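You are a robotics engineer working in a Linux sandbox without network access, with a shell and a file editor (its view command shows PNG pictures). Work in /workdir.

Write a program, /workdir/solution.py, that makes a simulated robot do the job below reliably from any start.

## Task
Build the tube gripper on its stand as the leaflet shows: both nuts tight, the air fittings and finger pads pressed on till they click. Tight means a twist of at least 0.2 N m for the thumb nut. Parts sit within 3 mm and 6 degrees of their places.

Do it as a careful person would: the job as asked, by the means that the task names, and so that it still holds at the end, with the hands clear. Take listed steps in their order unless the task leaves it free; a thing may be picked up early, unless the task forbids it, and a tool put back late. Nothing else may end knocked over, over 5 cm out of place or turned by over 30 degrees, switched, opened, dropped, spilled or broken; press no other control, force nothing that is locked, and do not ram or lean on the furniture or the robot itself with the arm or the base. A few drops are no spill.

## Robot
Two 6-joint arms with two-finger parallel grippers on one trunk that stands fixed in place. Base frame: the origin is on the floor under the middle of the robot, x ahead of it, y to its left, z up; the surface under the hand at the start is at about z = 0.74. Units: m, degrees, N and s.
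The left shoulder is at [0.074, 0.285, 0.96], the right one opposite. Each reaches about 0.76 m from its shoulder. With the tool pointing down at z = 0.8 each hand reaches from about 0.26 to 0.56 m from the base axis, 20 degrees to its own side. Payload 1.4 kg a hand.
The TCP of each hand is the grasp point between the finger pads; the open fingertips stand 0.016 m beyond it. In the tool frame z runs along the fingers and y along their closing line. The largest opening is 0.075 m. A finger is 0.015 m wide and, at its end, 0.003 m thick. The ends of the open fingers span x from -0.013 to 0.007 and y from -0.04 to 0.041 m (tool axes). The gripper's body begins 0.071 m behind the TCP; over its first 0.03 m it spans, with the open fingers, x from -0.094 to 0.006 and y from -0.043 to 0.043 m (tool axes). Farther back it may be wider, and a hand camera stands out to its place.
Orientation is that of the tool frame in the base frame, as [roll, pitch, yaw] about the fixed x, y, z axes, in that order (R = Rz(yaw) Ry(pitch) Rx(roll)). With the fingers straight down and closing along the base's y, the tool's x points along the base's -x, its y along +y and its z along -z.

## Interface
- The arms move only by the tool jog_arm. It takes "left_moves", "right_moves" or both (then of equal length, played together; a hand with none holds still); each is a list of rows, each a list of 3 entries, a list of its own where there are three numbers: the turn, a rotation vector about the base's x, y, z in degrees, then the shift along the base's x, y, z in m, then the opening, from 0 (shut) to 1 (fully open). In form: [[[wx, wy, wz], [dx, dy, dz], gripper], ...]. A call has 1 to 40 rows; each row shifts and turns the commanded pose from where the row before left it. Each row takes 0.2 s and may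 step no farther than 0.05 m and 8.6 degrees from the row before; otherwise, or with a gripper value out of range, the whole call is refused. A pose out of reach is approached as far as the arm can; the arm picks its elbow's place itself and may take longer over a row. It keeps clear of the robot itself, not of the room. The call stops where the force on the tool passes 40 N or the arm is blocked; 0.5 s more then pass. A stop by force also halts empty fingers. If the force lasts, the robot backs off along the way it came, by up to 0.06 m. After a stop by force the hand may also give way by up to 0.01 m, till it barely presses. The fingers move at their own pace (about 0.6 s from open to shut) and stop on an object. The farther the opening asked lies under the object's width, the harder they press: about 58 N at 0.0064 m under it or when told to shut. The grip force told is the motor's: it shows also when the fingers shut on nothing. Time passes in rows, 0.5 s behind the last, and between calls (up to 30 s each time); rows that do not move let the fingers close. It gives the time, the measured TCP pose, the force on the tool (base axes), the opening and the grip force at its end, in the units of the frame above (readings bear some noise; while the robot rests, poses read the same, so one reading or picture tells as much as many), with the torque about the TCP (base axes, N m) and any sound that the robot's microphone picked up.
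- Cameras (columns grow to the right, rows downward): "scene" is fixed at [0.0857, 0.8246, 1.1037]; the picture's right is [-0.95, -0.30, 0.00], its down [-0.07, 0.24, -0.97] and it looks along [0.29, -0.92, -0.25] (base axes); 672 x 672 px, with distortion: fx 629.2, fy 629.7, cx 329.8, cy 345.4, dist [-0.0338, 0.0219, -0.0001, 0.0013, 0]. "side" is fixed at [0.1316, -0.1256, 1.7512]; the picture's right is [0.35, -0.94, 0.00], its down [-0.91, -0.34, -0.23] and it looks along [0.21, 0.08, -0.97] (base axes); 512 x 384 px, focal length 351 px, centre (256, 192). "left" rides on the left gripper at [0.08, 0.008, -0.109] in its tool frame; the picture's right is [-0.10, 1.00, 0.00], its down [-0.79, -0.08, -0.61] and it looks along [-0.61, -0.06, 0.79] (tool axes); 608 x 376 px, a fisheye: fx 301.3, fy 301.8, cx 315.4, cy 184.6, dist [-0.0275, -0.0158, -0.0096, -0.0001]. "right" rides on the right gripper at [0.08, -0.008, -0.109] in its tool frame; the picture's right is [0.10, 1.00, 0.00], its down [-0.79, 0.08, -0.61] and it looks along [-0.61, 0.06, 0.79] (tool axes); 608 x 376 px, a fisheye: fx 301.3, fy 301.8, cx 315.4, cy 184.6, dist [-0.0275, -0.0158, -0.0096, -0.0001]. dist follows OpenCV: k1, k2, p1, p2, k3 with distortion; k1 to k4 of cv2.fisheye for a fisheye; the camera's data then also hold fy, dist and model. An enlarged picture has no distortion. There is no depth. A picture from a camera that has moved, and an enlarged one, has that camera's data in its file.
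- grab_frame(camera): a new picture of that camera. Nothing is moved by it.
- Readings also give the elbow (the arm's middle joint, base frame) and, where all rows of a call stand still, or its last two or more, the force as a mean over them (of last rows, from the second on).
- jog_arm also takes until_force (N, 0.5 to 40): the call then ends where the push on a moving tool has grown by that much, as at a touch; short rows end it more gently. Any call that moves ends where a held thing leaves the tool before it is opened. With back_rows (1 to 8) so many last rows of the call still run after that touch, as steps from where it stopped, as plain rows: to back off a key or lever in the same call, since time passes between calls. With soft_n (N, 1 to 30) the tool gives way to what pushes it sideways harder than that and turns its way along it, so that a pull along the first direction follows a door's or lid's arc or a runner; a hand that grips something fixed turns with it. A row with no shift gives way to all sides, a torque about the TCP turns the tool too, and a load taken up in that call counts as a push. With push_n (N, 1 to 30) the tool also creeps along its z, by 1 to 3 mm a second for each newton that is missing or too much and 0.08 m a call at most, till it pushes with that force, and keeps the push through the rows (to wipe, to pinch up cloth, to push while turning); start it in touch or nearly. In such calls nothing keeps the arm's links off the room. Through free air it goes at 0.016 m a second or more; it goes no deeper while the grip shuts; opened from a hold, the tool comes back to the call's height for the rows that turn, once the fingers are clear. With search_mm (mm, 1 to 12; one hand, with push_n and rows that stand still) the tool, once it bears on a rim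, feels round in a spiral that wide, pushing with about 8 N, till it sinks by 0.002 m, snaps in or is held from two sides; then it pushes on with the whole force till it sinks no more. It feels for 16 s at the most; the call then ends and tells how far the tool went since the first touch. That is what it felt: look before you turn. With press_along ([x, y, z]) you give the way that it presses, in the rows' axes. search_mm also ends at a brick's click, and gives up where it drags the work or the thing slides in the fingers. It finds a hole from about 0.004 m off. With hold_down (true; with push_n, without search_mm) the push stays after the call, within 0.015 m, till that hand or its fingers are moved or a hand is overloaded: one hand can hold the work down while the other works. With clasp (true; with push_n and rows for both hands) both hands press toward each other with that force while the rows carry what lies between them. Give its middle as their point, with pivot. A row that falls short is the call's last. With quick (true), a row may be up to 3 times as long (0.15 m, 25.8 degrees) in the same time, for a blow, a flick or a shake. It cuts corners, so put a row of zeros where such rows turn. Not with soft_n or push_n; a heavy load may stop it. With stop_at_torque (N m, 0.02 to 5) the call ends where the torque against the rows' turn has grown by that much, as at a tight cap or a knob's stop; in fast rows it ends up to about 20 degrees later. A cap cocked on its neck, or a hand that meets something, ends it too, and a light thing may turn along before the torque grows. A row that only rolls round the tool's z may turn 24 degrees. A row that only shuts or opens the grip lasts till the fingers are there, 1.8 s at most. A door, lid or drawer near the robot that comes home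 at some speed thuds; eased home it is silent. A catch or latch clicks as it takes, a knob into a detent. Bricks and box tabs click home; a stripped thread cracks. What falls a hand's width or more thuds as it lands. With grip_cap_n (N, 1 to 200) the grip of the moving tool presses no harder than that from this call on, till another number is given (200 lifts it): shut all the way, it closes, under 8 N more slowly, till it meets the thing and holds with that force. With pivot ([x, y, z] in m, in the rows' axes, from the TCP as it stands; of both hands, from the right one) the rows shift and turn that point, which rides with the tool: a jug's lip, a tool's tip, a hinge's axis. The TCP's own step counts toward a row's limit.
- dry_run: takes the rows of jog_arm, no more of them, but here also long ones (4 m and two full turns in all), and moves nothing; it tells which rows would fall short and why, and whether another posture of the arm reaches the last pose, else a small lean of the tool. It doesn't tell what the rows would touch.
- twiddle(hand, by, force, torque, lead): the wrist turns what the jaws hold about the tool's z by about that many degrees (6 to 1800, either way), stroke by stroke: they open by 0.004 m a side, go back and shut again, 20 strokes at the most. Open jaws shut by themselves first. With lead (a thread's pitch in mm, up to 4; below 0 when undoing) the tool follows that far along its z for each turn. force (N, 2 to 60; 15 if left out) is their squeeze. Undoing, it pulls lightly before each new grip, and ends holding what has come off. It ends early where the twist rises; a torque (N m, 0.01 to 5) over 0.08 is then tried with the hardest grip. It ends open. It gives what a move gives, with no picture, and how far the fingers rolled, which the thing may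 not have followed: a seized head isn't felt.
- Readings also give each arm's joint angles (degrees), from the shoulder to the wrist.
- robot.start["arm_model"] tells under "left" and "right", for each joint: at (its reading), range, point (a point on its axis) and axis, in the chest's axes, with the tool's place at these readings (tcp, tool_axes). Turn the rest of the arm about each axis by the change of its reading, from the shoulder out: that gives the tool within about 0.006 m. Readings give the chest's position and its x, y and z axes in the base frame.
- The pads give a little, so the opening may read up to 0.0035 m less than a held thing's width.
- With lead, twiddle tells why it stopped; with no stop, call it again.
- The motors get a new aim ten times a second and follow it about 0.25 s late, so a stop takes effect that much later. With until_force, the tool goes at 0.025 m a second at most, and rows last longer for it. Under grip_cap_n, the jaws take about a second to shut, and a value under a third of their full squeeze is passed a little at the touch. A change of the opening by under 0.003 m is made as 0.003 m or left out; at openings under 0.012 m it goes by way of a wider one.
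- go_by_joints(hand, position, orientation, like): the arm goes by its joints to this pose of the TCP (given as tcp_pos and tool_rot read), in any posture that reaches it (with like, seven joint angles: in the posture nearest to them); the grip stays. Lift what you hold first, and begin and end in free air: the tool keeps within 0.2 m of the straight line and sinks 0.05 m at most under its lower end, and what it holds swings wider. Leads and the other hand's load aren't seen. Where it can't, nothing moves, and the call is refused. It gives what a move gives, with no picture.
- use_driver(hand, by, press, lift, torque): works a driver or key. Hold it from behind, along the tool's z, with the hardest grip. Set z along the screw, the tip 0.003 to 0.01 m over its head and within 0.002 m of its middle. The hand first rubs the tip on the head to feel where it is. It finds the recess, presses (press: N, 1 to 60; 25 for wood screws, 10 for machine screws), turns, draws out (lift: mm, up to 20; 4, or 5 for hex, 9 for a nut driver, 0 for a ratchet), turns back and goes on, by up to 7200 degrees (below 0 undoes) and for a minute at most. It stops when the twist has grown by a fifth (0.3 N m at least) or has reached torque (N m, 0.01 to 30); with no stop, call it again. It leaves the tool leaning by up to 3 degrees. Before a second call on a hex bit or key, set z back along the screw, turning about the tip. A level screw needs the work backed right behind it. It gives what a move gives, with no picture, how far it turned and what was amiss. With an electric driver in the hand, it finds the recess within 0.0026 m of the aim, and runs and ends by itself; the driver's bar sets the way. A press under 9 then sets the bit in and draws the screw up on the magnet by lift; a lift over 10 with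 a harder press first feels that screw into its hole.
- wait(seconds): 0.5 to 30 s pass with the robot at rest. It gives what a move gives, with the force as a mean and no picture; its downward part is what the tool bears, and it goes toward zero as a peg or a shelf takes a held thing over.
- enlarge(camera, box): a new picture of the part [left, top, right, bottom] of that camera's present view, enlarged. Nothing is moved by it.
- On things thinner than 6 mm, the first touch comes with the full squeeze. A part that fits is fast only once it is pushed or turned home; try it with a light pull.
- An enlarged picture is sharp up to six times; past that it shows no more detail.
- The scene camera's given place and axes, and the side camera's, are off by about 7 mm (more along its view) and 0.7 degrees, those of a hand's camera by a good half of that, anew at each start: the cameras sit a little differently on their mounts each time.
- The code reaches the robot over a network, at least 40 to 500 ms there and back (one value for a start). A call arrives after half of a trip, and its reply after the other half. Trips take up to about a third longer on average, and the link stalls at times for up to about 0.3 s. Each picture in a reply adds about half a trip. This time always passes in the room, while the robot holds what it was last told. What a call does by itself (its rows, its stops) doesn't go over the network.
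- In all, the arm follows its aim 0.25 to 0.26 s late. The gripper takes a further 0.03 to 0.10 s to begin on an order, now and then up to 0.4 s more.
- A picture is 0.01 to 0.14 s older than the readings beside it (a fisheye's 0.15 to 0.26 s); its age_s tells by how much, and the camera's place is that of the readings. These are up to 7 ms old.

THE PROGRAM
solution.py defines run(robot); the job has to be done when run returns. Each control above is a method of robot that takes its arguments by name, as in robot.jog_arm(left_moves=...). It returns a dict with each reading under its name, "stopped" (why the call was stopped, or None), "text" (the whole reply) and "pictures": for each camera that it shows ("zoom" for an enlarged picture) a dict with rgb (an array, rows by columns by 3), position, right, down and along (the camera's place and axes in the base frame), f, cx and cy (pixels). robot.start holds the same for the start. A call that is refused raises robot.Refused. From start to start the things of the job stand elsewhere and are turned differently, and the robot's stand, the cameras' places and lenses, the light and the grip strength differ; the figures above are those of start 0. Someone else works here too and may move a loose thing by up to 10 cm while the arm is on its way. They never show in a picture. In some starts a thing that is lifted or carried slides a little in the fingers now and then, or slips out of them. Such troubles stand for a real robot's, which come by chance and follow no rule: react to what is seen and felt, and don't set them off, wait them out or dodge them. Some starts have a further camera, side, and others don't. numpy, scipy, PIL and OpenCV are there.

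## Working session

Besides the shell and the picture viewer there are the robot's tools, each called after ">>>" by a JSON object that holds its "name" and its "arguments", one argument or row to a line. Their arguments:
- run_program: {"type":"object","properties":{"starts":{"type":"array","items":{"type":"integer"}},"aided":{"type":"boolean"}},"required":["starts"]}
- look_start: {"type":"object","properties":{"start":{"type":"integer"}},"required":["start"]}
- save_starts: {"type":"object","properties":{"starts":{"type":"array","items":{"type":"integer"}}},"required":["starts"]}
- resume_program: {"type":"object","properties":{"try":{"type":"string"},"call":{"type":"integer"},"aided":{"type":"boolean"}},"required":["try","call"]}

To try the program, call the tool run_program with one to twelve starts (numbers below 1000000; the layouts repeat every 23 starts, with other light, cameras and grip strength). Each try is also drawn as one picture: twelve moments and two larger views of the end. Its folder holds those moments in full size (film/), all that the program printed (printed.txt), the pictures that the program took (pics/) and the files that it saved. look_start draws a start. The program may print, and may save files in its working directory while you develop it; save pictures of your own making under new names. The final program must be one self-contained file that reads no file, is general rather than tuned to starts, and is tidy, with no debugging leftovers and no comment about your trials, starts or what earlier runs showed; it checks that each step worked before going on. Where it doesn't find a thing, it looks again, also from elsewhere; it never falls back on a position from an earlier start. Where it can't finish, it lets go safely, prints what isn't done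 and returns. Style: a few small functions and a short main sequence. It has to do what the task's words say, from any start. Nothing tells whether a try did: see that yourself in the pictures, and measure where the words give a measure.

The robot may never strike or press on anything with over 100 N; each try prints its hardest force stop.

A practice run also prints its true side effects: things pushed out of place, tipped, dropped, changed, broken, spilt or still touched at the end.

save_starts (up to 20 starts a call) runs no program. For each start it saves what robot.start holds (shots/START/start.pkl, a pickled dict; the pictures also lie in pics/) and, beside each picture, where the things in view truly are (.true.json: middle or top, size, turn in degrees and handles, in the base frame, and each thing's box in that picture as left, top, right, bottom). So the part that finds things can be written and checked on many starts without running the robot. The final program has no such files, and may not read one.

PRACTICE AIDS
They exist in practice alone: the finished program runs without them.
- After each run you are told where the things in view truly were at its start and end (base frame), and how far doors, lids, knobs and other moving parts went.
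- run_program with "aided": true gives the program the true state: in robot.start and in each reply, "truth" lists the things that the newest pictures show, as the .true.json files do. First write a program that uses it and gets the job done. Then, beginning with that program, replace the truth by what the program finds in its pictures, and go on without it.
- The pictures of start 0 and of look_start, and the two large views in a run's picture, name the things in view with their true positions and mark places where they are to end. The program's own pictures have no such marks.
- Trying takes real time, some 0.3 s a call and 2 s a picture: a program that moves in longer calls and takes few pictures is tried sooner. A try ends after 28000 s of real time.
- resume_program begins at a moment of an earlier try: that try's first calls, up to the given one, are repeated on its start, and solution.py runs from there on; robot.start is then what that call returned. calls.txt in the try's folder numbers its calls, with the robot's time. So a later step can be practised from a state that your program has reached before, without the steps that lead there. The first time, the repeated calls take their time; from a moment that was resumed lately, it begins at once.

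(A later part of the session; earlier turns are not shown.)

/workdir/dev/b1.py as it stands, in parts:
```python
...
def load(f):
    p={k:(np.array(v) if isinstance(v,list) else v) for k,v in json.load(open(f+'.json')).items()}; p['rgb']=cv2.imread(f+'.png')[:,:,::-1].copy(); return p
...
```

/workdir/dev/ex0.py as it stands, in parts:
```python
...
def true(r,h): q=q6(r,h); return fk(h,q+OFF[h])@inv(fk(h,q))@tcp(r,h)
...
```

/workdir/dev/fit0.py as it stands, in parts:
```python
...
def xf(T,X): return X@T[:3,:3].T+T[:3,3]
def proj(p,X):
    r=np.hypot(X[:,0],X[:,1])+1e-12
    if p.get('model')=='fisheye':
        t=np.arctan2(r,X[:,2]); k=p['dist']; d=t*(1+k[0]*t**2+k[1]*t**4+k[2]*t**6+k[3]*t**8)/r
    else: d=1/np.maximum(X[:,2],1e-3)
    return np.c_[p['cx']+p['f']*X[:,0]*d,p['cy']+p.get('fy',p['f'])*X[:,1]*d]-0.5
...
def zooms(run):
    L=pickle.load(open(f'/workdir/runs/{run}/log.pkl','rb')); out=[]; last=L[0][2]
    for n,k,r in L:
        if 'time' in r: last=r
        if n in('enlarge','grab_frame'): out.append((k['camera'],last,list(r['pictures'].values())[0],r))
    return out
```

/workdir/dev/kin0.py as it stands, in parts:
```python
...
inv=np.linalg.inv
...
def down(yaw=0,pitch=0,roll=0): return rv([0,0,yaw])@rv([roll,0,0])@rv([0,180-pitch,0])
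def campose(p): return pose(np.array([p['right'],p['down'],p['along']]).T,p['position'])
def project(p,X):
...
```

View /tmp/m.png

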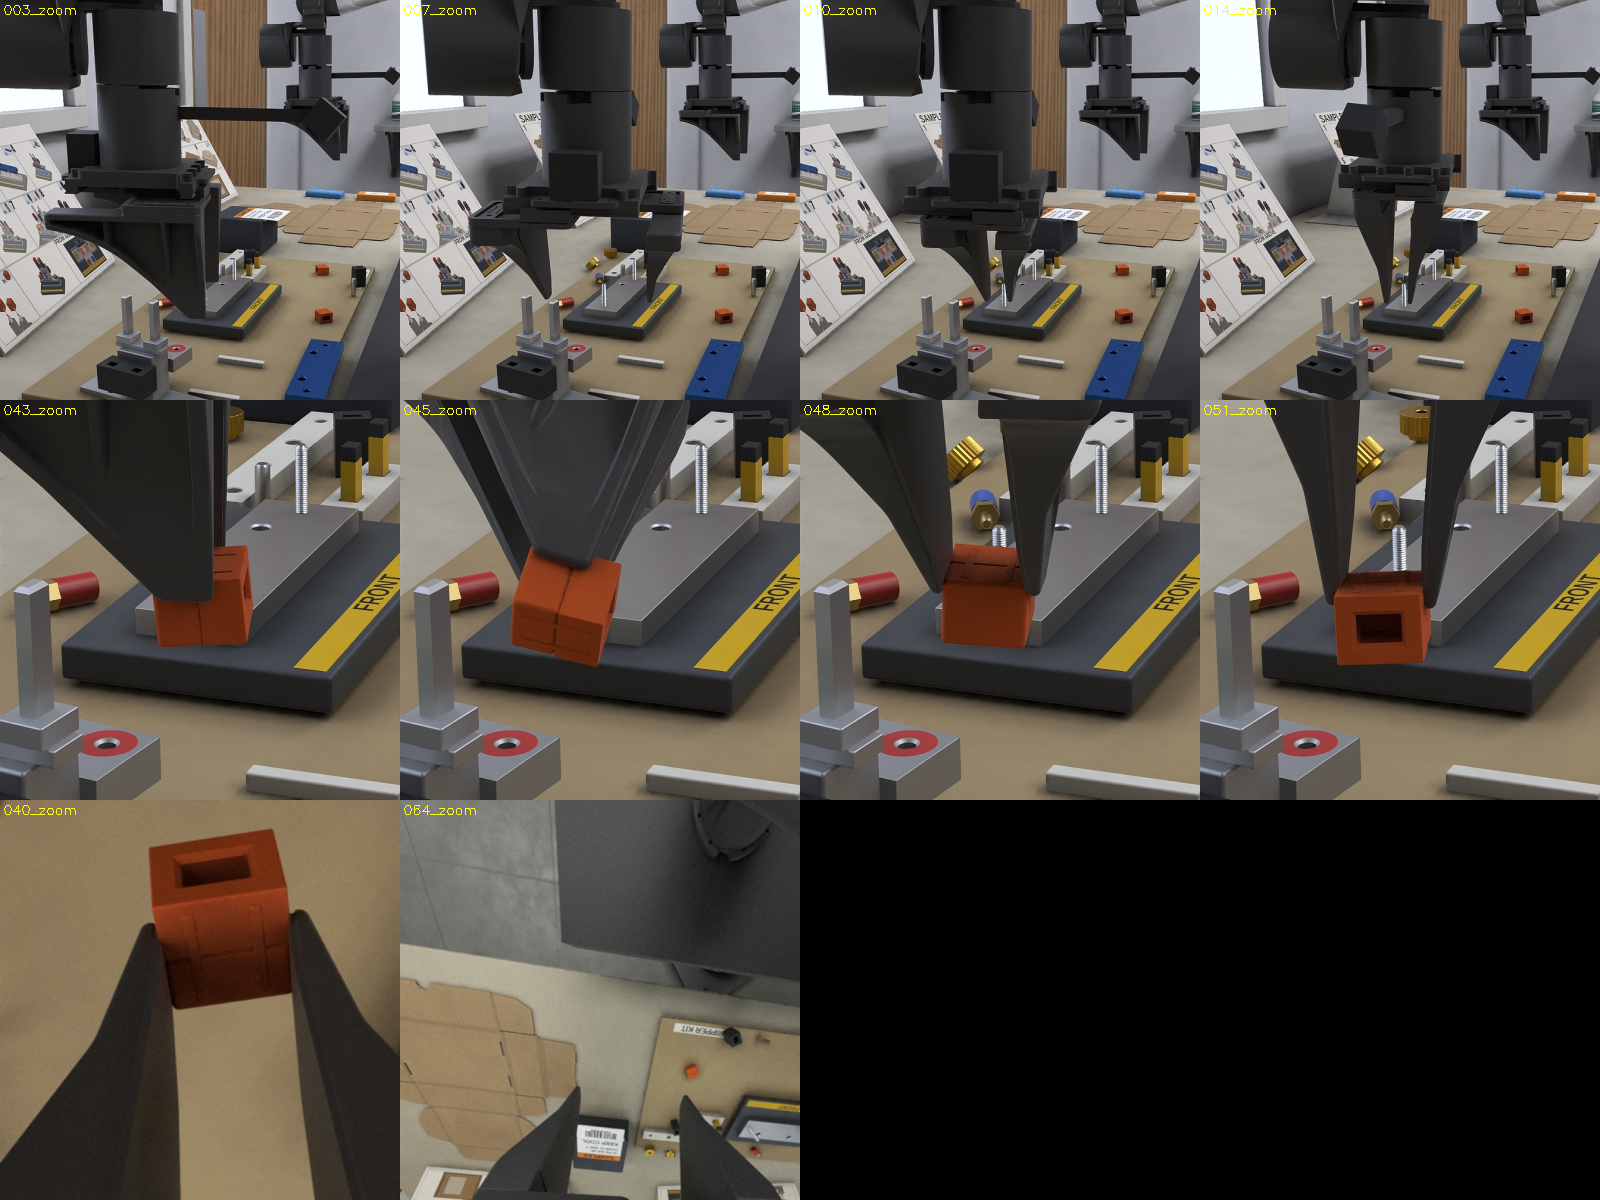

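```bash
cd /workdir/dev; cat > g1.py <<'E'
from fit0 import *; from mont import mont
exec(open('ex0.py').read())
Z=zooms('011_start0'); ims=[]
def rectify(p,T,plane,c,a0,a1,b0,b1,s):
    a,b=np.meshgrid(np.arange(a0,a1,1/s),np.arange(b0,b1,1/s)); X={'y':[a,c+0*a,b],'x':[c+0*a,a,b]}[plane]; X=np.stack(X,-1).reshape(-1,3)/1000
    u=proj(p,xf(inv(campose(p))@T,X)).reshape(*a.shape,2).astype(np.float32); im=cv2.remap(p['rgb'],u,None,cv2.INTER_CUBIC); im=(255*(im/255.)**0.55).astype(np.uint8)
    st=20 if s<6 else 5
    for v in range(a0,a1,st): cv2.line(im,(int((v-a0)*s),0),(int((v-a0)*s),8),(255,0,0)); cv2.putText(im,str(v),(int((v-a0)*s)-8,20),0,0.33,(255,255,0))
    for v in range(b0,b1,st):
        cv2.putText(im,str(v),(0,int((v-b0)*s)+4),0,0.33,(255,255,0))
        for w in range(a0,a1,st): cv2.circle(im,(int((w-a0)*s),int((v-b0)*s)),1,(255,0,0),-1)
    return im
for i,pl,c,box,s in((0,'y',-20,(-160,120,-220,40),2.7),(3,'x',0,(-100,100,-220,40),2.7),(1,'x',-30,(-100,100,-220,40),2.7)):
    T=true(Z[i][1],'left'); print(xf(inv(T),Z[i][2]['position'])); c=c*np.sign(xf(inv(T),Z[i][2]['position'])[1])*-1 if pl=='y' else c
    ims.append(rectify(Z[i][2],T,pl,c,*box,s))
cv2.imwrite('/tmp/m.png',np.hstack(ims)[:,:,::-1])
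E
python3 g1.py
```

```text
[ 0.07  0.44 -0.15]
[ 0.44 -0.06 -0.15]
[-0.44  0.07 -0.15]
```

View /tmp/m.png

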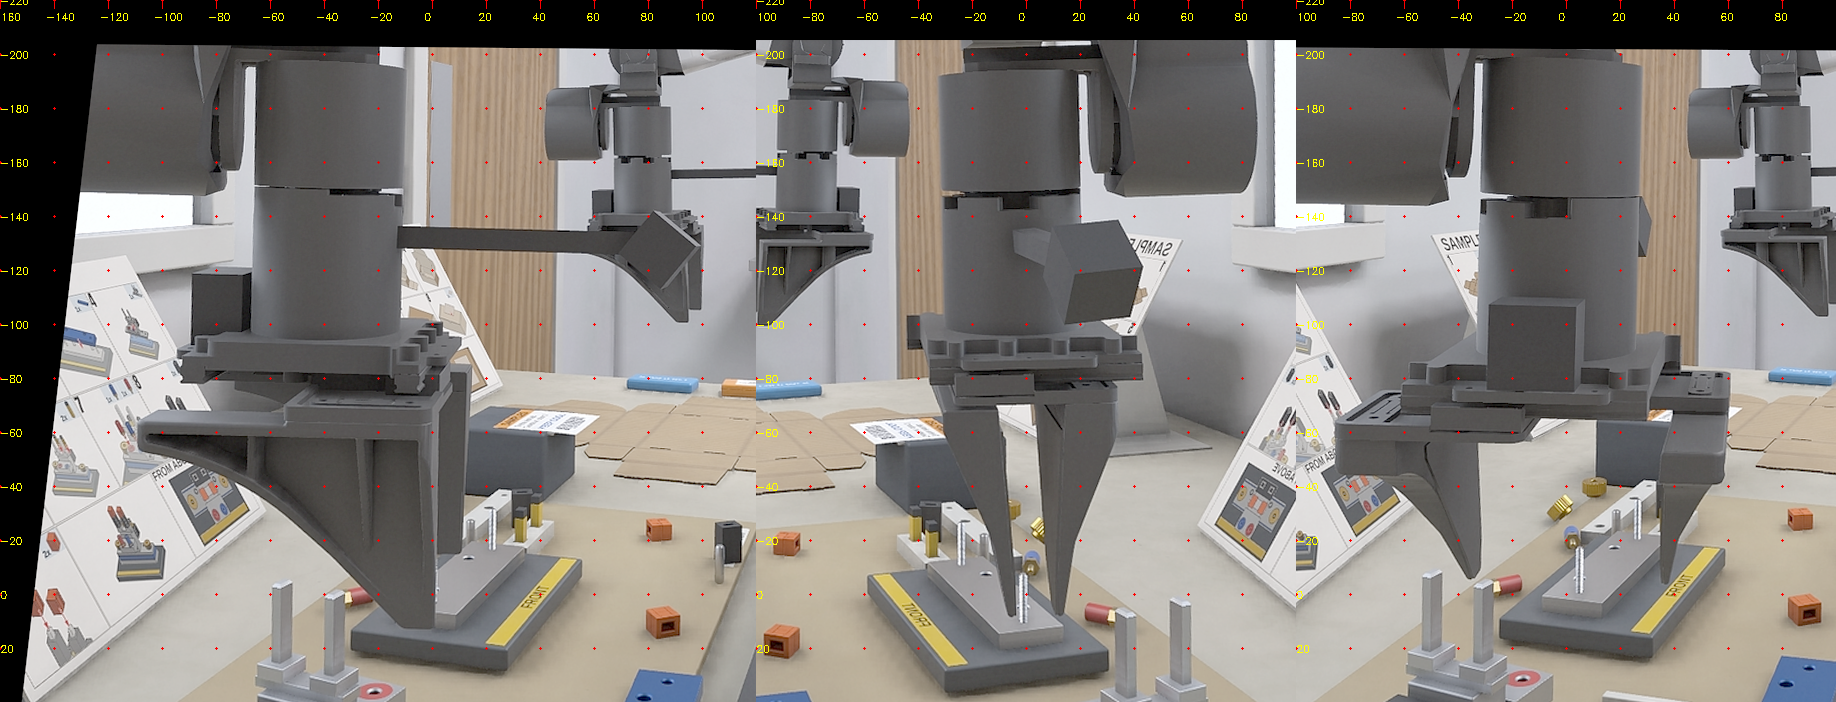

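```bash
cd /workdir; ls; ls dev runs; cat dev/kin0.py
```

```text
dev
pics
runs
shots
solution.py
start0
dev:
b1.pkl
b1.py
e1.py
e2.py
e3.py
e4.py
ex0.py
fit0.py
g1.py
kin0.py
mont.py
s1.pkl
s1.py
s2.pkl
s2.py
s3.py
s4.py

runs:
002_start0
003_start0
004_start0
005_start0
006_start0
007_start0
008_start0
009_start0
010_start0
011_start0
import numpy as np, cv2, pickle, time
from scipy.spatial.transform import Rotation as Rot
def rv(v): return Rot.from_rotvec(np.asarray(v,float),degrees=True).as_matrix()
def rvec(R): return Rot.from_matrix(R).as_rotvec(degrees=True)
def pose(R=None,p=(0,0,0)):
    T=np.eye(4); T[:3,3]=p
    if R is not None: T[:3,:3]=R
    return T
inv=np.linalg.inv
def unit(v): v=np.asarray(v,float); return v/np.linalg.norm(v)
def tcp(r,h): return pose(Rot.from_euler('xyz',r[h+'_tool_rot'],degrees=True).as_matrix(),r[h+'_tcp_pos'])
SIDE={'left':1,'right':-1}
def fk(h,q):
    s=SIDE[h]
    T=pose(rv([0,0,-s*q[0]]),[0.06,0.3*s,0.96])@pose(rv([0,q[1],0]),[0.02,0,0])@pose(rv([0,q[2],0]),[0,0,0.264])
    T=T@pose(rv([0,q[3],0]),[-0.06,0,0.245])@pose(rv([-s*(q[4]-90),0,0]),[0,0,0.0739])
    return T@pose(rv([0,0,-s*q[5]]))@pose(None,[0.0441,0,0.1665])
def q6(r,h): q=r[h+'_joint angles']; return np.array(q[:2]+q[3:])
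def down(yaw=0,pitch=0,roll=0): return rv([0,0,yaw])@rv([roll,0,0])@rv([0,180-pitch,0])
def campose(p): return pose(np.array([p['right'],p['down'],p['along']]).T,p['position'])
def project(p,X):
    X=(np.atleast_2d(X)-p['position'])@np.array([p['right'],p['down'],p['along']]).T
    r=np.hypot(X[:,0],X[:,1])+1e-12
    if p.get('model')=='fisheye':
        t=np.arctan2(r,X[:,2]); k=p['dist']; d=t*(1+k[0]*t**2+k[1]*t**4+k[2]*t**6+k[3]*t**8)/r
    else: d=1/X[:,2]
    return np.c_[p['cx']+p['f']*X[:,0]*d,p['cy']+p.get('fy',p['f'])*X[:,1]*d]
class Log:
    def __init__(s,robot): s.r=robot; s.start=robot.start; s.log=[('start',{},robot.start)]; s.last=robot.start; s.Refused=robot.Refused
    def __getattr__(s,n):
        def f(**k):
            t=time.time(); r=getattr(s.r,n)(**k); r['real']=time.time()-t
            if 'time' in r: s.last=r
            s.log.append((n,k,r)); return r
        return f
    def save(s): pickle.dump(s.log,open('log.pkl','wb'))
def rows(A,B,g,step=0.03,turn=7):
    w=rvec(B[:3,:3]@A[:3,:3].T); d=B[:3,3]-A[:3,3]
    n=int(max(1,np.ceil(np.linalg.norm(w)/turn),np.ceil(np.linalg.norm(d)/step)))
    return [[(w/n).tolist(),(d/n).tolist(),g]]*n
def goto(R,h,B,g=1,**k):
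    rs=rows(tcp(R.last,h),B,g)
    for i in range(0,len(rs),40): r=R.jog_arm(**{h+'_moves':rs[i:i+40]},**k)
    return r
def zoom(R,cam,ref,X,half):
    p=dict(ref)
    if cam in SIDE:
        C=tcp(R.last,cam)@inv(tcp(R.start,cam))@campose(ref)
        p.update(position=C[:3,3],right=C[:3,0],down=C[:3,1],along=C[:3,2])
    u,v=project(p,X)[0]; H,W=p['rgb'].shape[:2]
    return R.enlarge(camera=cam,box=[int(max(0,u-half)),int(max(0,v-half)),int(min(W,u+half)),int(min(H,v+half))])
def lookpose(X,dist,yaw,pitch,roll=0,d=(-0.35,0,0.94)):
    R=down(yaw,pitch,roll); return pose(R,np.array(X)-R@(np.array([0.08,0,-0.109])+dist*unit(d)))
LIM=np.array([[-148,173],[-88,118],[2,175],[-88,88],[2,178],[-118,118]])
def ik(h,T):
    s=SIDE[h]; W=(T@[-0.0441,0,-0.1665,1])[:3]-[0.06,0.3*s,0.96]
    head=np.degrees(np.arctan2(W[1],W[0])); R=rv([0,0,-head])@T[:3,:3]
    pitch=np.degrees(np.arctan2(R[0,2],R[2,2]))%360; a=np.degrees(np.arcsin(-R[1,2]))
    M=(rv([0,pitch,0])@rv([a,0,0])).T@R; roll=np.degrees(np.arctan2(M[1,0],M[0,0]))
    r=np.hypot(W[0],W[1])-0.02-0.0739*np.sin(np.radians(pitch)); z=W[2]-0.0739*np.cos(np.radians(pitch))
    L1,L2=0.264,np.hypot(0.06,0.245); c=(r*r+z*z-L1*L1-L2*L2)/(2*L1*L2)
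    if abs(c)>1: return None
    e=np.arccos(c); q2=np.degrees(np.arctan2(r,z)-np.arctan2(L2*np.sin(e),L1+L2*np.cos(e))); q3=np.degrees(e+np.arctan2(0.06,0.245))
    q=np.array([-s*head,q2,q3,pitch-q2-q3,90-s*a,-s*roll])
    return q if (q>LIM[:,0]).all() and (q<LIM[:,1]).all() else None
```

```bash
cd /workdir; cat dev/fit0.py; cat dev/ex0.py; cat dev/mont.py; cat shots/0/pics/000_side.true.json | head -c 3500
```

```text
from kin0 import *
from scipy.optimize import least_squares
def rect(w,d,x=0,y=0): return np.array([[-w,-d],[w,-d],[w,d],[-w,d]])/2+[x,y]
def ring(dia,x=0,y=0,n=32,a0=0): a=np.arange(n)*2*np.pi/n+a0; return dia/2*np.c_[np.cos(a),np.sin(a)]+[x,y]
class Model:
    """prisms: (outline, z0, z1) in mm; z0==z1 is a flat mark; counts fixed by n"""
    def __init__(s,prisms,step=2.0,counts=None):
        P,D,N1,N2,SM,s.planes=[],[],[],[],[],[]; s.counts=[]; it=iter(counts) if counts else None
        def edge(a,b,n1,n2,sm):
            k=next(it) if it else max(1,int(np.linalg.norm(b-a)/step)); s.counts.append(k)
            t=(np.arange(k)+.5)[:,None]/k
            P.append(a+t*(b-a)); D.append(np.tile(unit(b-a),(k,1))); N1.append(np.tile(n1,(k,1))); N2.append(np.tile(n2,(k,1))); SM.append(np.full(k,sm))
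        up=np.array([0,0,1.])
        for o,z0,z1 in prisms:
            e=np.roll(o,-1,0)-o; n=np.c_[e[:,1],-e[:,0],0*e[:,0]]; n/=np.linalg.norm(n,axis=1)[:,None]
            lo=np.c_[o,np.full(len(o),z0)]; hi=np.c_[o,np.full(len(o),z1)]
            for i in range(len(o)):
                j=(i+1)%len(o)
                edge(hi[i],hi[j],up,n[i] if z1>z0 else up,False)
                if z1>z0: edge(lo[i],lo[j],-up,n[i],False); edge(lo[i],hi[i],n[i-1],n[i],len(o)>8)
            if z1>z0: s.planes.append(np.r_[np.c_[n,(n*lo).sum(1)/1000],[[0,0,1,z1/1000],[0,0,-1,-z0/1000]]])
        s.P=np.vstack(P)/1000; s.D=np.vstack(D); s.N1=np.vstack(N1); s.N2=np.vstack(N2); s.SM=np.hstack(SM)
    def visible(s,eye):
        v=eye-s.P; a=(v*s.N1).sum(1)>0; b=(v*s.N2).sum(1)>0
        idx=np.flatnonzero(np.where(s.SM,a^b,a|b)); return idx[~s.hides(s.P[idx],eye)]
    def hides(s,X,eye):
        h=np.zeros(len(X),bool)
        for pl in s.planes:
            d0=X@pl[:,:3].T-pl[:,3]+2e-4; dd=(eye-X)@pl[:,:3].T; t=-d0/np.where(abs(dd)<1e-12,1e-12,dd)
            h|=np.where(dd<0,t,0).max(1).clip(0)<np.where(dd>=0,t,1).min(1).clip(None,1)
        return h
def xf(T,X): return X@T[:3,:3].T+T[:3,3]
def proj(p,X):
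    r=np.hypot(X[:,0],X[:,1])+1e-12
    if p.get('model')=='fisheye':
        t=np.arctan2(r,X[:,2]); k=p['dist']; d=t*(1+k[0]*t**2+k[1]*t**4+k[2]*t**6+k[3]*t**8)/r
    else: d=1/np.maximum(X[:,2],1e-3)
    return np.c_[p['cx']+p['f']*X[:,0]*d,p['cy']+p.get('fy',p['f'])*X[:,1]*d]-0.5
def search(p,m,T,r,mask=None):
    """T: model in camera frame"""
    if 'img' not in p: p['img']=cv2.GaussianBlur(np.log(p['rgb'].astype(np.float32)+20),(0,0),1.0)
    idx=m.visible(inv(T)[:3,3]); u=proj(p,xf(T,m.P[idx])); t=proj(p,xf(T,m.P[idx]+1e-4*m.D[idx]))-u
    t/=np.linalg.norm(t,axis=1)[:,None]+1e-12; n=np.c_[-t[:,1],t[:,0]]; H,W=p['rgb'].shape[:2]
    ok=(u>3).all(1)&(u[:,0]<W-4)&(u[:,1]<H-4)
    if mask is not None: ok&=~mask[u[:,1].astype(int).clip(0,H-1),u[:,0].astype(int).clip(0,W-1)]
    idx,u,t,n=idx[ok],u[ok],t[ok],n[ok]; k=np.arange(-r-2,r+3); prof=0
    for o in(-2,0,2):
        g=(u[:,None]+k[:,None]*n[:,None]+o*t[:,None]).astype(np.float32); prof=prof+cv2.remap(p['img'],g,None,cv2.INTER_LINEAR,borderMode=cv2.BORDER_REPLICATE)/3
    g=np.linalg.norm(prof[:,2:]-prof[:,:-2],axis=2)/2; k=k[2:-2]; c=g[:,1:-1]
    sc=np.where((c>=g[:,2:])&(c>=g[:,:-2]),np.minimum(c,0.08)+0.1*c,0)*np.exp(-0.5*(k/(0.7*r))**2); j=sc.argmax(1); i=np.arange(len(j))
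    a,b,c=g[i,j],g[i,j+1],g[i,j+2]; off=k[j]+np.clip(0.5*(a-c)/(a-2*b+c-1e-9),-.5,.5)
    return idx,u+off[:,None]*n,n,np.clip((b-0.008)/0.03,0,1)*(sc[i,j]>0)
def delta(x): return pose(Rot.from_rotvec(x[:3]).as_matrix(),x[3:6])
def refine(p,m,T,radii=(20,12,8,5,3,3),mask=None):
    for r in radii:
        idx,u,n,w=search(p,m,T,r,mask)
        f=lambda x:((proj(p,xf(T@delta(x),m.P[idx]))-u)*n).sum(1)
        e=f(np.zeros(6)); J=np.array([(f(d*1e-5)-e)/1e-5 for d in np.eye(6)]).T; x=np.zeros(6)
        for _ in range(8):
            W=w/(1+((e+J@x)/(r/5))**2); x=-np.linalg.solve(J.T@(W[:,None]*J)+np.diag([10,10,10,1e3,1e3,1e3]),J.T@(W*e))
        T=T@delta(x)
    return T,(w*(abs(e+J@x)<1)).mean()
def draw(p,m,T,im=None,col=(0,255,0)):
    im=p['rgb'].copy() if im is None else im
    for x,y in proj(p,xf(T,m.P[m.visible(inv(T)[:3,3])])): 
        if 0<=x<im.shape[1]-1 and 0<=y<im.shape[0]-1: im[int(y+.5),int(x+.5)]=col
    return im
def bundle(pics,Ts,make,par,free,rounds=(6,4,3,3),masks=None):
    par=dict(par); counts=Model(make(par)).counts
    for r in rounds:
        m=Model(make(par),counts=counts); ms=[Model(make({**par,k:par[k]+0.01}),counts=counts) for k in free]
        A=np.eye(len(free))*1.0; b=np.zeros(len(free))
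        for i,p in enumerate(pics):
            T=Ts[i]=refine(p,m,Ts[i],(r,r),masks[i] if masks else None)[0]; idx,u,n,w=search(p,m,T,r,masks[i] if masks else None)
            f=lambda T,m:((proj(p,xf(T,m.P[idx]))-u)*n).sum(1); e=f(T,m); W=w/(1+(e/(r/3))**2)
            Jp=np.array([(f(T@delta(d*1e-5),m)-e)/1e-5 for d in np.eye(6)]).T; Jg=np.array([(f(T,k)-e)/0.01 for k in ms]).T
            K=np.linalg.solve(Jp.T@(W[:,None]*Jp),Jp.T*W); Jr=Jg-Jp@(K@Jg); A+=Jr.T@(W[:,None]*Jr); b+=Jr.T@(W*e)
        for k,d in zip(free,-np.linalg.solve(A,b)): par[k]+=d
    return par
def zooms(run):
    L=pickle.load(open(f'/workdir/runs/{run}/log.pkl','rb')); out=[]; last=L[0][2]
    for n,k,r in L:
        if 'time' in r: last=r
        if n in('enlarge','grab_frame'): out.append((k['camera'],last,list(r['pictures'].values())[0],r))
    return out
np.set_printoptions(suppress=True,linewidth=170,precision=2)
OFF={'left':np.array([-0.58,1.6,-0.84,0.96,-0.42,-0.81]),'right':np.array([-0.28,1.83,-1.57,2.11,1.34,-2.31])}
def true(r,h): q=q6(r,h); return fk(h,q+OFF[h])@inv(fk(h,q))@tcp(r,h)
def nominal(h,T): return fk(h,ik(h,T)-OFF[h])
def err(A,B): return np.r_[(A[:3,3]-B[:3,3])*1000,rvec(A[:3,:3]@B[:3,:3].T)]
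def show(tag,r,h): print(tag,r['time'],r['stopped'],(true(r,h)[:3,3]*1000).round(1),'F',r[h+'_ft_force'],'w',r[h+'_width'],r[h+'_grasp_force'],[l for l in r['text'].split('\n') if not l.startswith(('left','right','chest','time'))] or '')
def step(R,h,d,g,n=1,w=(0,0,0),**k): return R.jog_arm(**{h+'_moves':[[list(np.array(w)/n),list(np.array(d)/n),g]]*n},**k)
def thing(R,name,near=None):
    for n,k,r in R.log[::-1]:
        c=[t for t in r.get('truth',[]) if t['name']==name and(near is None or np.linalg.norm(np.array(t['centre'][:2])-near[:2])<0.03)]
        if c: return c[0]
KP=np.array([80,80,80,10,10,10.])
def jac(h,q):
    T=fk(h,q); return np.array([np.r_[(fk(h,q+d*.01)-T)[:3,3],np.radians(rvec(fk(h,q+d*.01)[:3,:3]@T[:3,:3].T))]/np.radians(.01) for d in np.eye(6)]).T
CMD={}
def cmd(R,h,C,g,step=0.03,turn=7,**k):
    A=CMD.get(h,tcp(R.last,h)); rs=rows(A,C,g,step,turn)
    for i in range(0,len(rs),40): r=R.jog_arm(**{h+'_moves':rs[i:i+40]},**k)
    CMD[h]=tcp(r,h) if r['stopped'] else C
    return r
def forced(h,T,F,M=(0,0,0)):
    q=ik(h,T)-OFF[h]; return fk(h,q+np.degrees(jac(h,q).T@np.r_[F,M]/KP))
def servo(R,h,T,g,n=4,step=0.03,tol=0.7):
    r=cmd(R,h,nominal(h,T),g,step); es=[]
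    for i in range(n+1):
        e=err(T,true(r,h)); es.append(round(float(np.linalg.norm(e[:3])),1))
        if np.linalg.norm(e[:3])<tol or i==n: break
        C=CMD[h]; r=cmd(R,h,pose(rv(e[3:]*0.5)@C[:3,:3],C[:3,3]+e[:3]*0.0008),g)
    print('  servo',es,e); return r
def up(T,d): return pose(None,[0,0,d])@T
def pick(R,h,T,w):
    g=min(1,(w+0.02)/0.075); cmd(R,h,nominal(h,up(T,0.07)),g); r=servo(R,h,T,g,2,0.015,1.0); G=true(r,h)
    r=step(R,h,(0,0,0),0,1); show('grip',r,h); G=true(r,h); r=cmd(R,h,nominal(h,up(T,0.09)),0,0.02); return G
def inhand(R,h): R.enlarge(camera=h,box=[255,115,375,235])
def sink(R,h,T,depth,F=(4,),g=0):
    for f in F:
        r=cmd(R,h,forced(h,up(T,-depth),[0,0,-f]),g,0.005); print('  sink',f,err(true(r,h),T),r[h+'_ft_force'],r['stopped'],[l for l in r['text'].split('\n') if not l.startswith(('left','right','chest','time'))])
    return r
def release(R,h,w,lift=0.07):
    T=true(R.last,h); cmd(R,h,nominal(h,T),0); g=min(1,(w+0.014)/0.075); step(R,h,(0,0,0),g,1); cmd(R,h,nominal(h,up(T,lift)),g,0.02)
SW=pose(rv([0,0,-89]),[0.416,0,0.75])
def S(x,y,z): return (SW@[x/1000,(y+11)/1000,z/1000,1])[:3]
def tr(R,*names):
    r=R.grab_frame(camera='side'); print([(t['name'],t['centre'],t['yaw'],t['tilt']) for t in r['truth'] if any(n in t['name'] for n in names)])
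def szoom(R,X,half=60): return zoom(R,'scene',R.start['pictures']['scene'],X,half)
import sys,cv2,numpy as np
def mont(ims,cols,size,out='/tmp/m.png',labels=None):
    t=[]
    for i,im in enumerate(ims):
        if isinstance(im,str): lab=im.split('/')[-1][:-4]; im=cv2.imread(im)
        else: lab=str(labels[i]) if labels else ''; im=np.ascontiguousarray(im[:,:,::-1])
        s=size/max(im.shape[:2]); im=cv2.resize(im,None,fx=s,fy=s,interpolation=cv2.INTER_AREA if s<1 else cv2.INTER_CUBIC)
        cv2.putText(im,lab,(3,14),0,0.45,(0,255,255),1); t.append(im)
    H=max(i.shape[0] for i in t); W=max(i.shape[1] for i in t)
    rows=-(-len(t)//cols); M=np.zeros((rows*H,cols*W,3),np.uint8)
    for k,im in enumerate(t): M[k//cols*H:k//cols*H+im.shape[0],k%cols*W:k%cols*W+im.shape[1]]=im
    cv2.imwrite(out,M)
if __name__=='__main__': mont(sys.argv[3:],int(sys.argv[1]),int(sys.argv[2]))
{"time_s": 0.0, "things": [{"name": "gripper stand", "centre": [0.416, 0.0, 0.782], "size": [0.19, 0.12, 0.065], "yaw": -89.0, "tilt": 0, "foot_top_z": [0.75, 0.815], "box": [227, 146, 287, 196]}, {"name": "spacer plate", "centre": [0.238, 0.156, 0.756], "size": [0.152, 0.044, 0.012], "yaw": -87.0, "tilt": 0, "foot_top_z": [0.75, 0.762], "box": [148, 189, 204, 219]}, {"name": "gripper body", "centre": [0.406, 0.265, 0.81], "size": [0.152, 0.094, 0.12], "yaw": -9.0, "tilt": 0, "foot_top_z": [0.75, 0.87], "box": [148, 116, 160, 125]}, {"name": "dowel pin", "centre": [0.244, -0.126, 0.766], "size": [0.008, 0.008, 0.032], "yaw": -75.0, "tilt": 0, "foot_top_z": [0.75, 0.782]}, {"name": "jaw sensor", "centre": [0.427, -0.135, 0.772], "size": [0.01, 0.008, 0.044], "yaw": -89.0, "tilt": 0, "foot_top_z": [0.75, 0.794]}, {"name": "gripper finger", "centre": [0.456, -0.218, 0.767], "size": [0.016, 0.02, 0.034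], "yaw": 114.0, "tilt": 0, "foot_top_z": [0.75, 0.784], "box": [321, 173, 326, 183]}, {"name": "dowel pin", "centre": [0.472, -0.125, 0.766], "size": [0.008, 0.008, 0.032], "yaw": -111.0, "tilt": 0, "foot_top_z": [0.75, 0.782]}, {"name": "jaw sensor", "centre": [0.428, -0.18, 0.772], "size": [0.01, 0.008, 0.044], "yaw": -89.0, "tilt": 0, "foot_top_z": [0.75, 0.794]}, {"name": "gripper finger", "centre": [0.246, -0.181, 0.767], "size": [0.016, 0.02, 0.034], "yaw": 126.0, "tilt": 0, "foot_top_z": [0.75, 0.784], "box": [284, 238, 293, 247]}, {"name": "thumb nut", "centre": [0.562, -0.2, 0.752], "size": [0.026, 0.026, 0.016], "yaw": 111.0, "tilt": 49, "foot_top_z": [0.734, 0.771], "box": [325, 141, 334, 149]}, {"name": "red air fitting", "centre": [0.518, 0.017, 0.757], "size": [0.015, 0.015, 0.038], "yaw": -127.0, "tilt": 91, "foot_top_z": [0.749, 0.765]}, {"name": "finger pad", "centre": [0.319, -0.224, 0.758], "size": [0.016, 0.02, 0.02], "yaw": 30.0, "tilt": 90, "foot_top_z": [0.75, 0.766], "box": [307, 219, 316, 228]}, {"name": "thumb nut", "centre": [0.552, -0.259, 0.758], "size": [0.026, 0.026, 0.016], "yaw": 7.0, "tilt": 0, "foot_top_z": [0.75, 0.766], "box": [343, 150, 353, 159]}, {"name": "blue air fitting", "centre": [0.508, -0.107, 0.757], "size": [0.015, 0.015, 0.038], "yaw": -63.0, "tilt": 91, "foot_top_z": [0.749, 0.765], "box": [288, 148, 301, 153]}, {"name": "finger pad", "centre": [0.268, -0.01, 0.758], "size": [0.016, 0.02, 0.02], "yaw": 122.0, "tilt": 90, "foot_top_z": [0.75, 0.766], "box": [230, 210, 239, 219]}, {"name": "beige kit board", "centre": [0.391, 0.0, 0.752], "size": [0.6, 0.32, 0.025], "yaw": -89.0, "tilt": 0, "foot_top_z": [0.74, 0.765], "box": [131, 97, 353, 262]}]}
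```

View /workdir/start0/pics/000_scene.png

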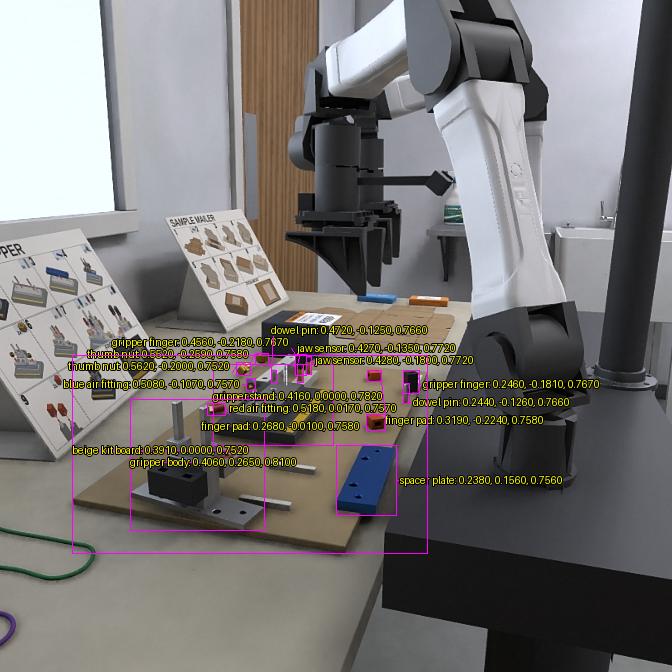

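View /workdir/start0/pics/000_side.png

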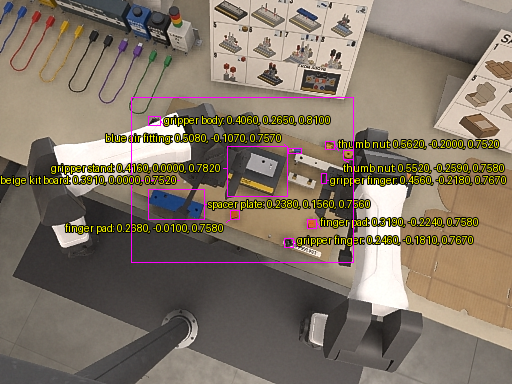

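```bash
cd /workdir/dev; cat > lay.py <<'E'
import json,glob,numpy as np,cv2,sys
def things(s):
    out=[]
    for f in glob.glob(f'/workdir/shots/{s}/pics/*.true.json'):
        for t in json.load(open(f))['things']:
            if not any(t['name']==u['name'] and t['centre']==u['centre'] for u in out): out.append(t)
    return out
COL={'stand':(90,90,90),'spacer':(200,80,0),'body':(160,160,160),'dowel':(255,0,255),'sensor':(0,200,200),'finger pad':(0,120,255),'gripper finger':(0,0,0),'nut':(0,150,150),'red':(0,0,255),'blue':(255,0,0),'board':(120,170,200)}
if __name__=='__main__':
  S=470; tiles=[]
  for s in range(20):
    im=np.full((300,470,3),255,np.uint8); P=lambda x,y:(int(275-y*S),int(385-x*S))
    for y in(.3,-.3): cv2.circle(im,P(.06,y),int(.5*S),(200,255,200),1)
    for t in sorted(things(s),key=lambda t:-t['size'][0]):
        c=[v for k,v in COL.items() if k in t['name']]; c=c[0] if c else (0,255,0)
        a=np.radians(t['yaw']); R=np.array([[np.cos(a),-np.sin(a)],[np.sin(a),np.cos(a)]])
        pts=np.array([P(*(R@(np.array(t['size'][:2])*k/2)+t['centre'][:2])) for k in([-1,-1],[1,-1],[1,1],[-1,1])])
        cv2.polylines(im,[pts],True,c,1 if t['size'][0]>.05 else 2)
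        if t['name'] in('gripper stand','gripper body'): cv2.line(im,tuple(pts[0]),tuple(pts[1]),(0,200,255),3)
        if t['tilt']>3: cv2.putText(im,str(t['tilt']),(pts[:,0].max()+2,pts[:,1].max()),0,.3,c)
    cv2.putText(im,f'{s} n={len(things(s))}',(3,14),0,.5,(0,0,0)); tiles.append(im)
  cv2.imwrite('/tmp/m.png',np.vstack([np.hstack(tiles[i:i+4]) for i in range(0,20,4)]))
E
rm -f /tmp/m.png; python lay.py; ls /workdir/runs/002_start0/pics /workdir/runs/003_start0/pics | head -60
```

```text
/workdir/runs/002_start0/pics:
000_left.json
000_left.png
000_right.json
000_right.png
000_scene.json
000_scene.png
000_side.json
000_side.png
001_zoom.json
001_zoom.png
002_zoom.json
002_zoom.png
003_zoom.json
003_zoom.png
004_zoom.json
004_zoom.png
005_zoom.json
005_zoom.png
006_zoom.json
006_zoom.png
007_zoom.json
007_zoom.png

/workdir/runs/003_start0/pics:
000_left.json
000_left.png
000_right.json
000_right.png
000_scene.json
000_scene.png
000_side.json
000_side.png
001_zoom.json
001_zoom.png
002_zoom.json
002_zoom.png
003_zoom.json
003_zoom.png
004_zoom.json
004_zoom.png
006_left.json
006_left.pngTraceback (most recent call last):
  File "/workdir/dev/lay.py", line 14, in <module>
    for t in sorted(things(s),key=lambda t:-t['size'][0]):
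             ~~~~~~^^^^^^^^^^^^^^^^^^^^^^^^^^^^^^^^^^^^^^
  File "/workdir/dev/lay.py", line 14, in <lambda>
    for t in sorted(things(s),key=lambda t:-t['size'][0]):
                                            ~^^^^^^^^
KeyError: 'size'
```

View /tmp/m.png

```text
The path /tmp/m.png does not exist. Please provide a valid path.
```

```bash
cd /workdir/dev; sed -i "s/if not any(t\['name'\]/if 'size' in t and 'centre' in t and not any(t['name']/" lay.py; rm -f /tmp/m.png; python lay.py; grep -h -o '"name": "[^"]*"' /workdir/shots/*/pics/*.true.json | sort | uniq -c
```

```text
     40 "name": "beige kit board"
     80 "name": "blue air fitting"
     32 "name": "brown mailer left front ear"
    160 "name": "dowel pin"
    160 "name": "finger pad"
     80 "name": "gripper body"
    160 "name": "gripper finger"
     80 "name": "gripper stand"
    160 "name": "jaw sensor"
     80 "name": "red air fitting"
      8 "name": "sample label"
     80 "name": "spacer plate"
    160 "name": "thumb nut"
```

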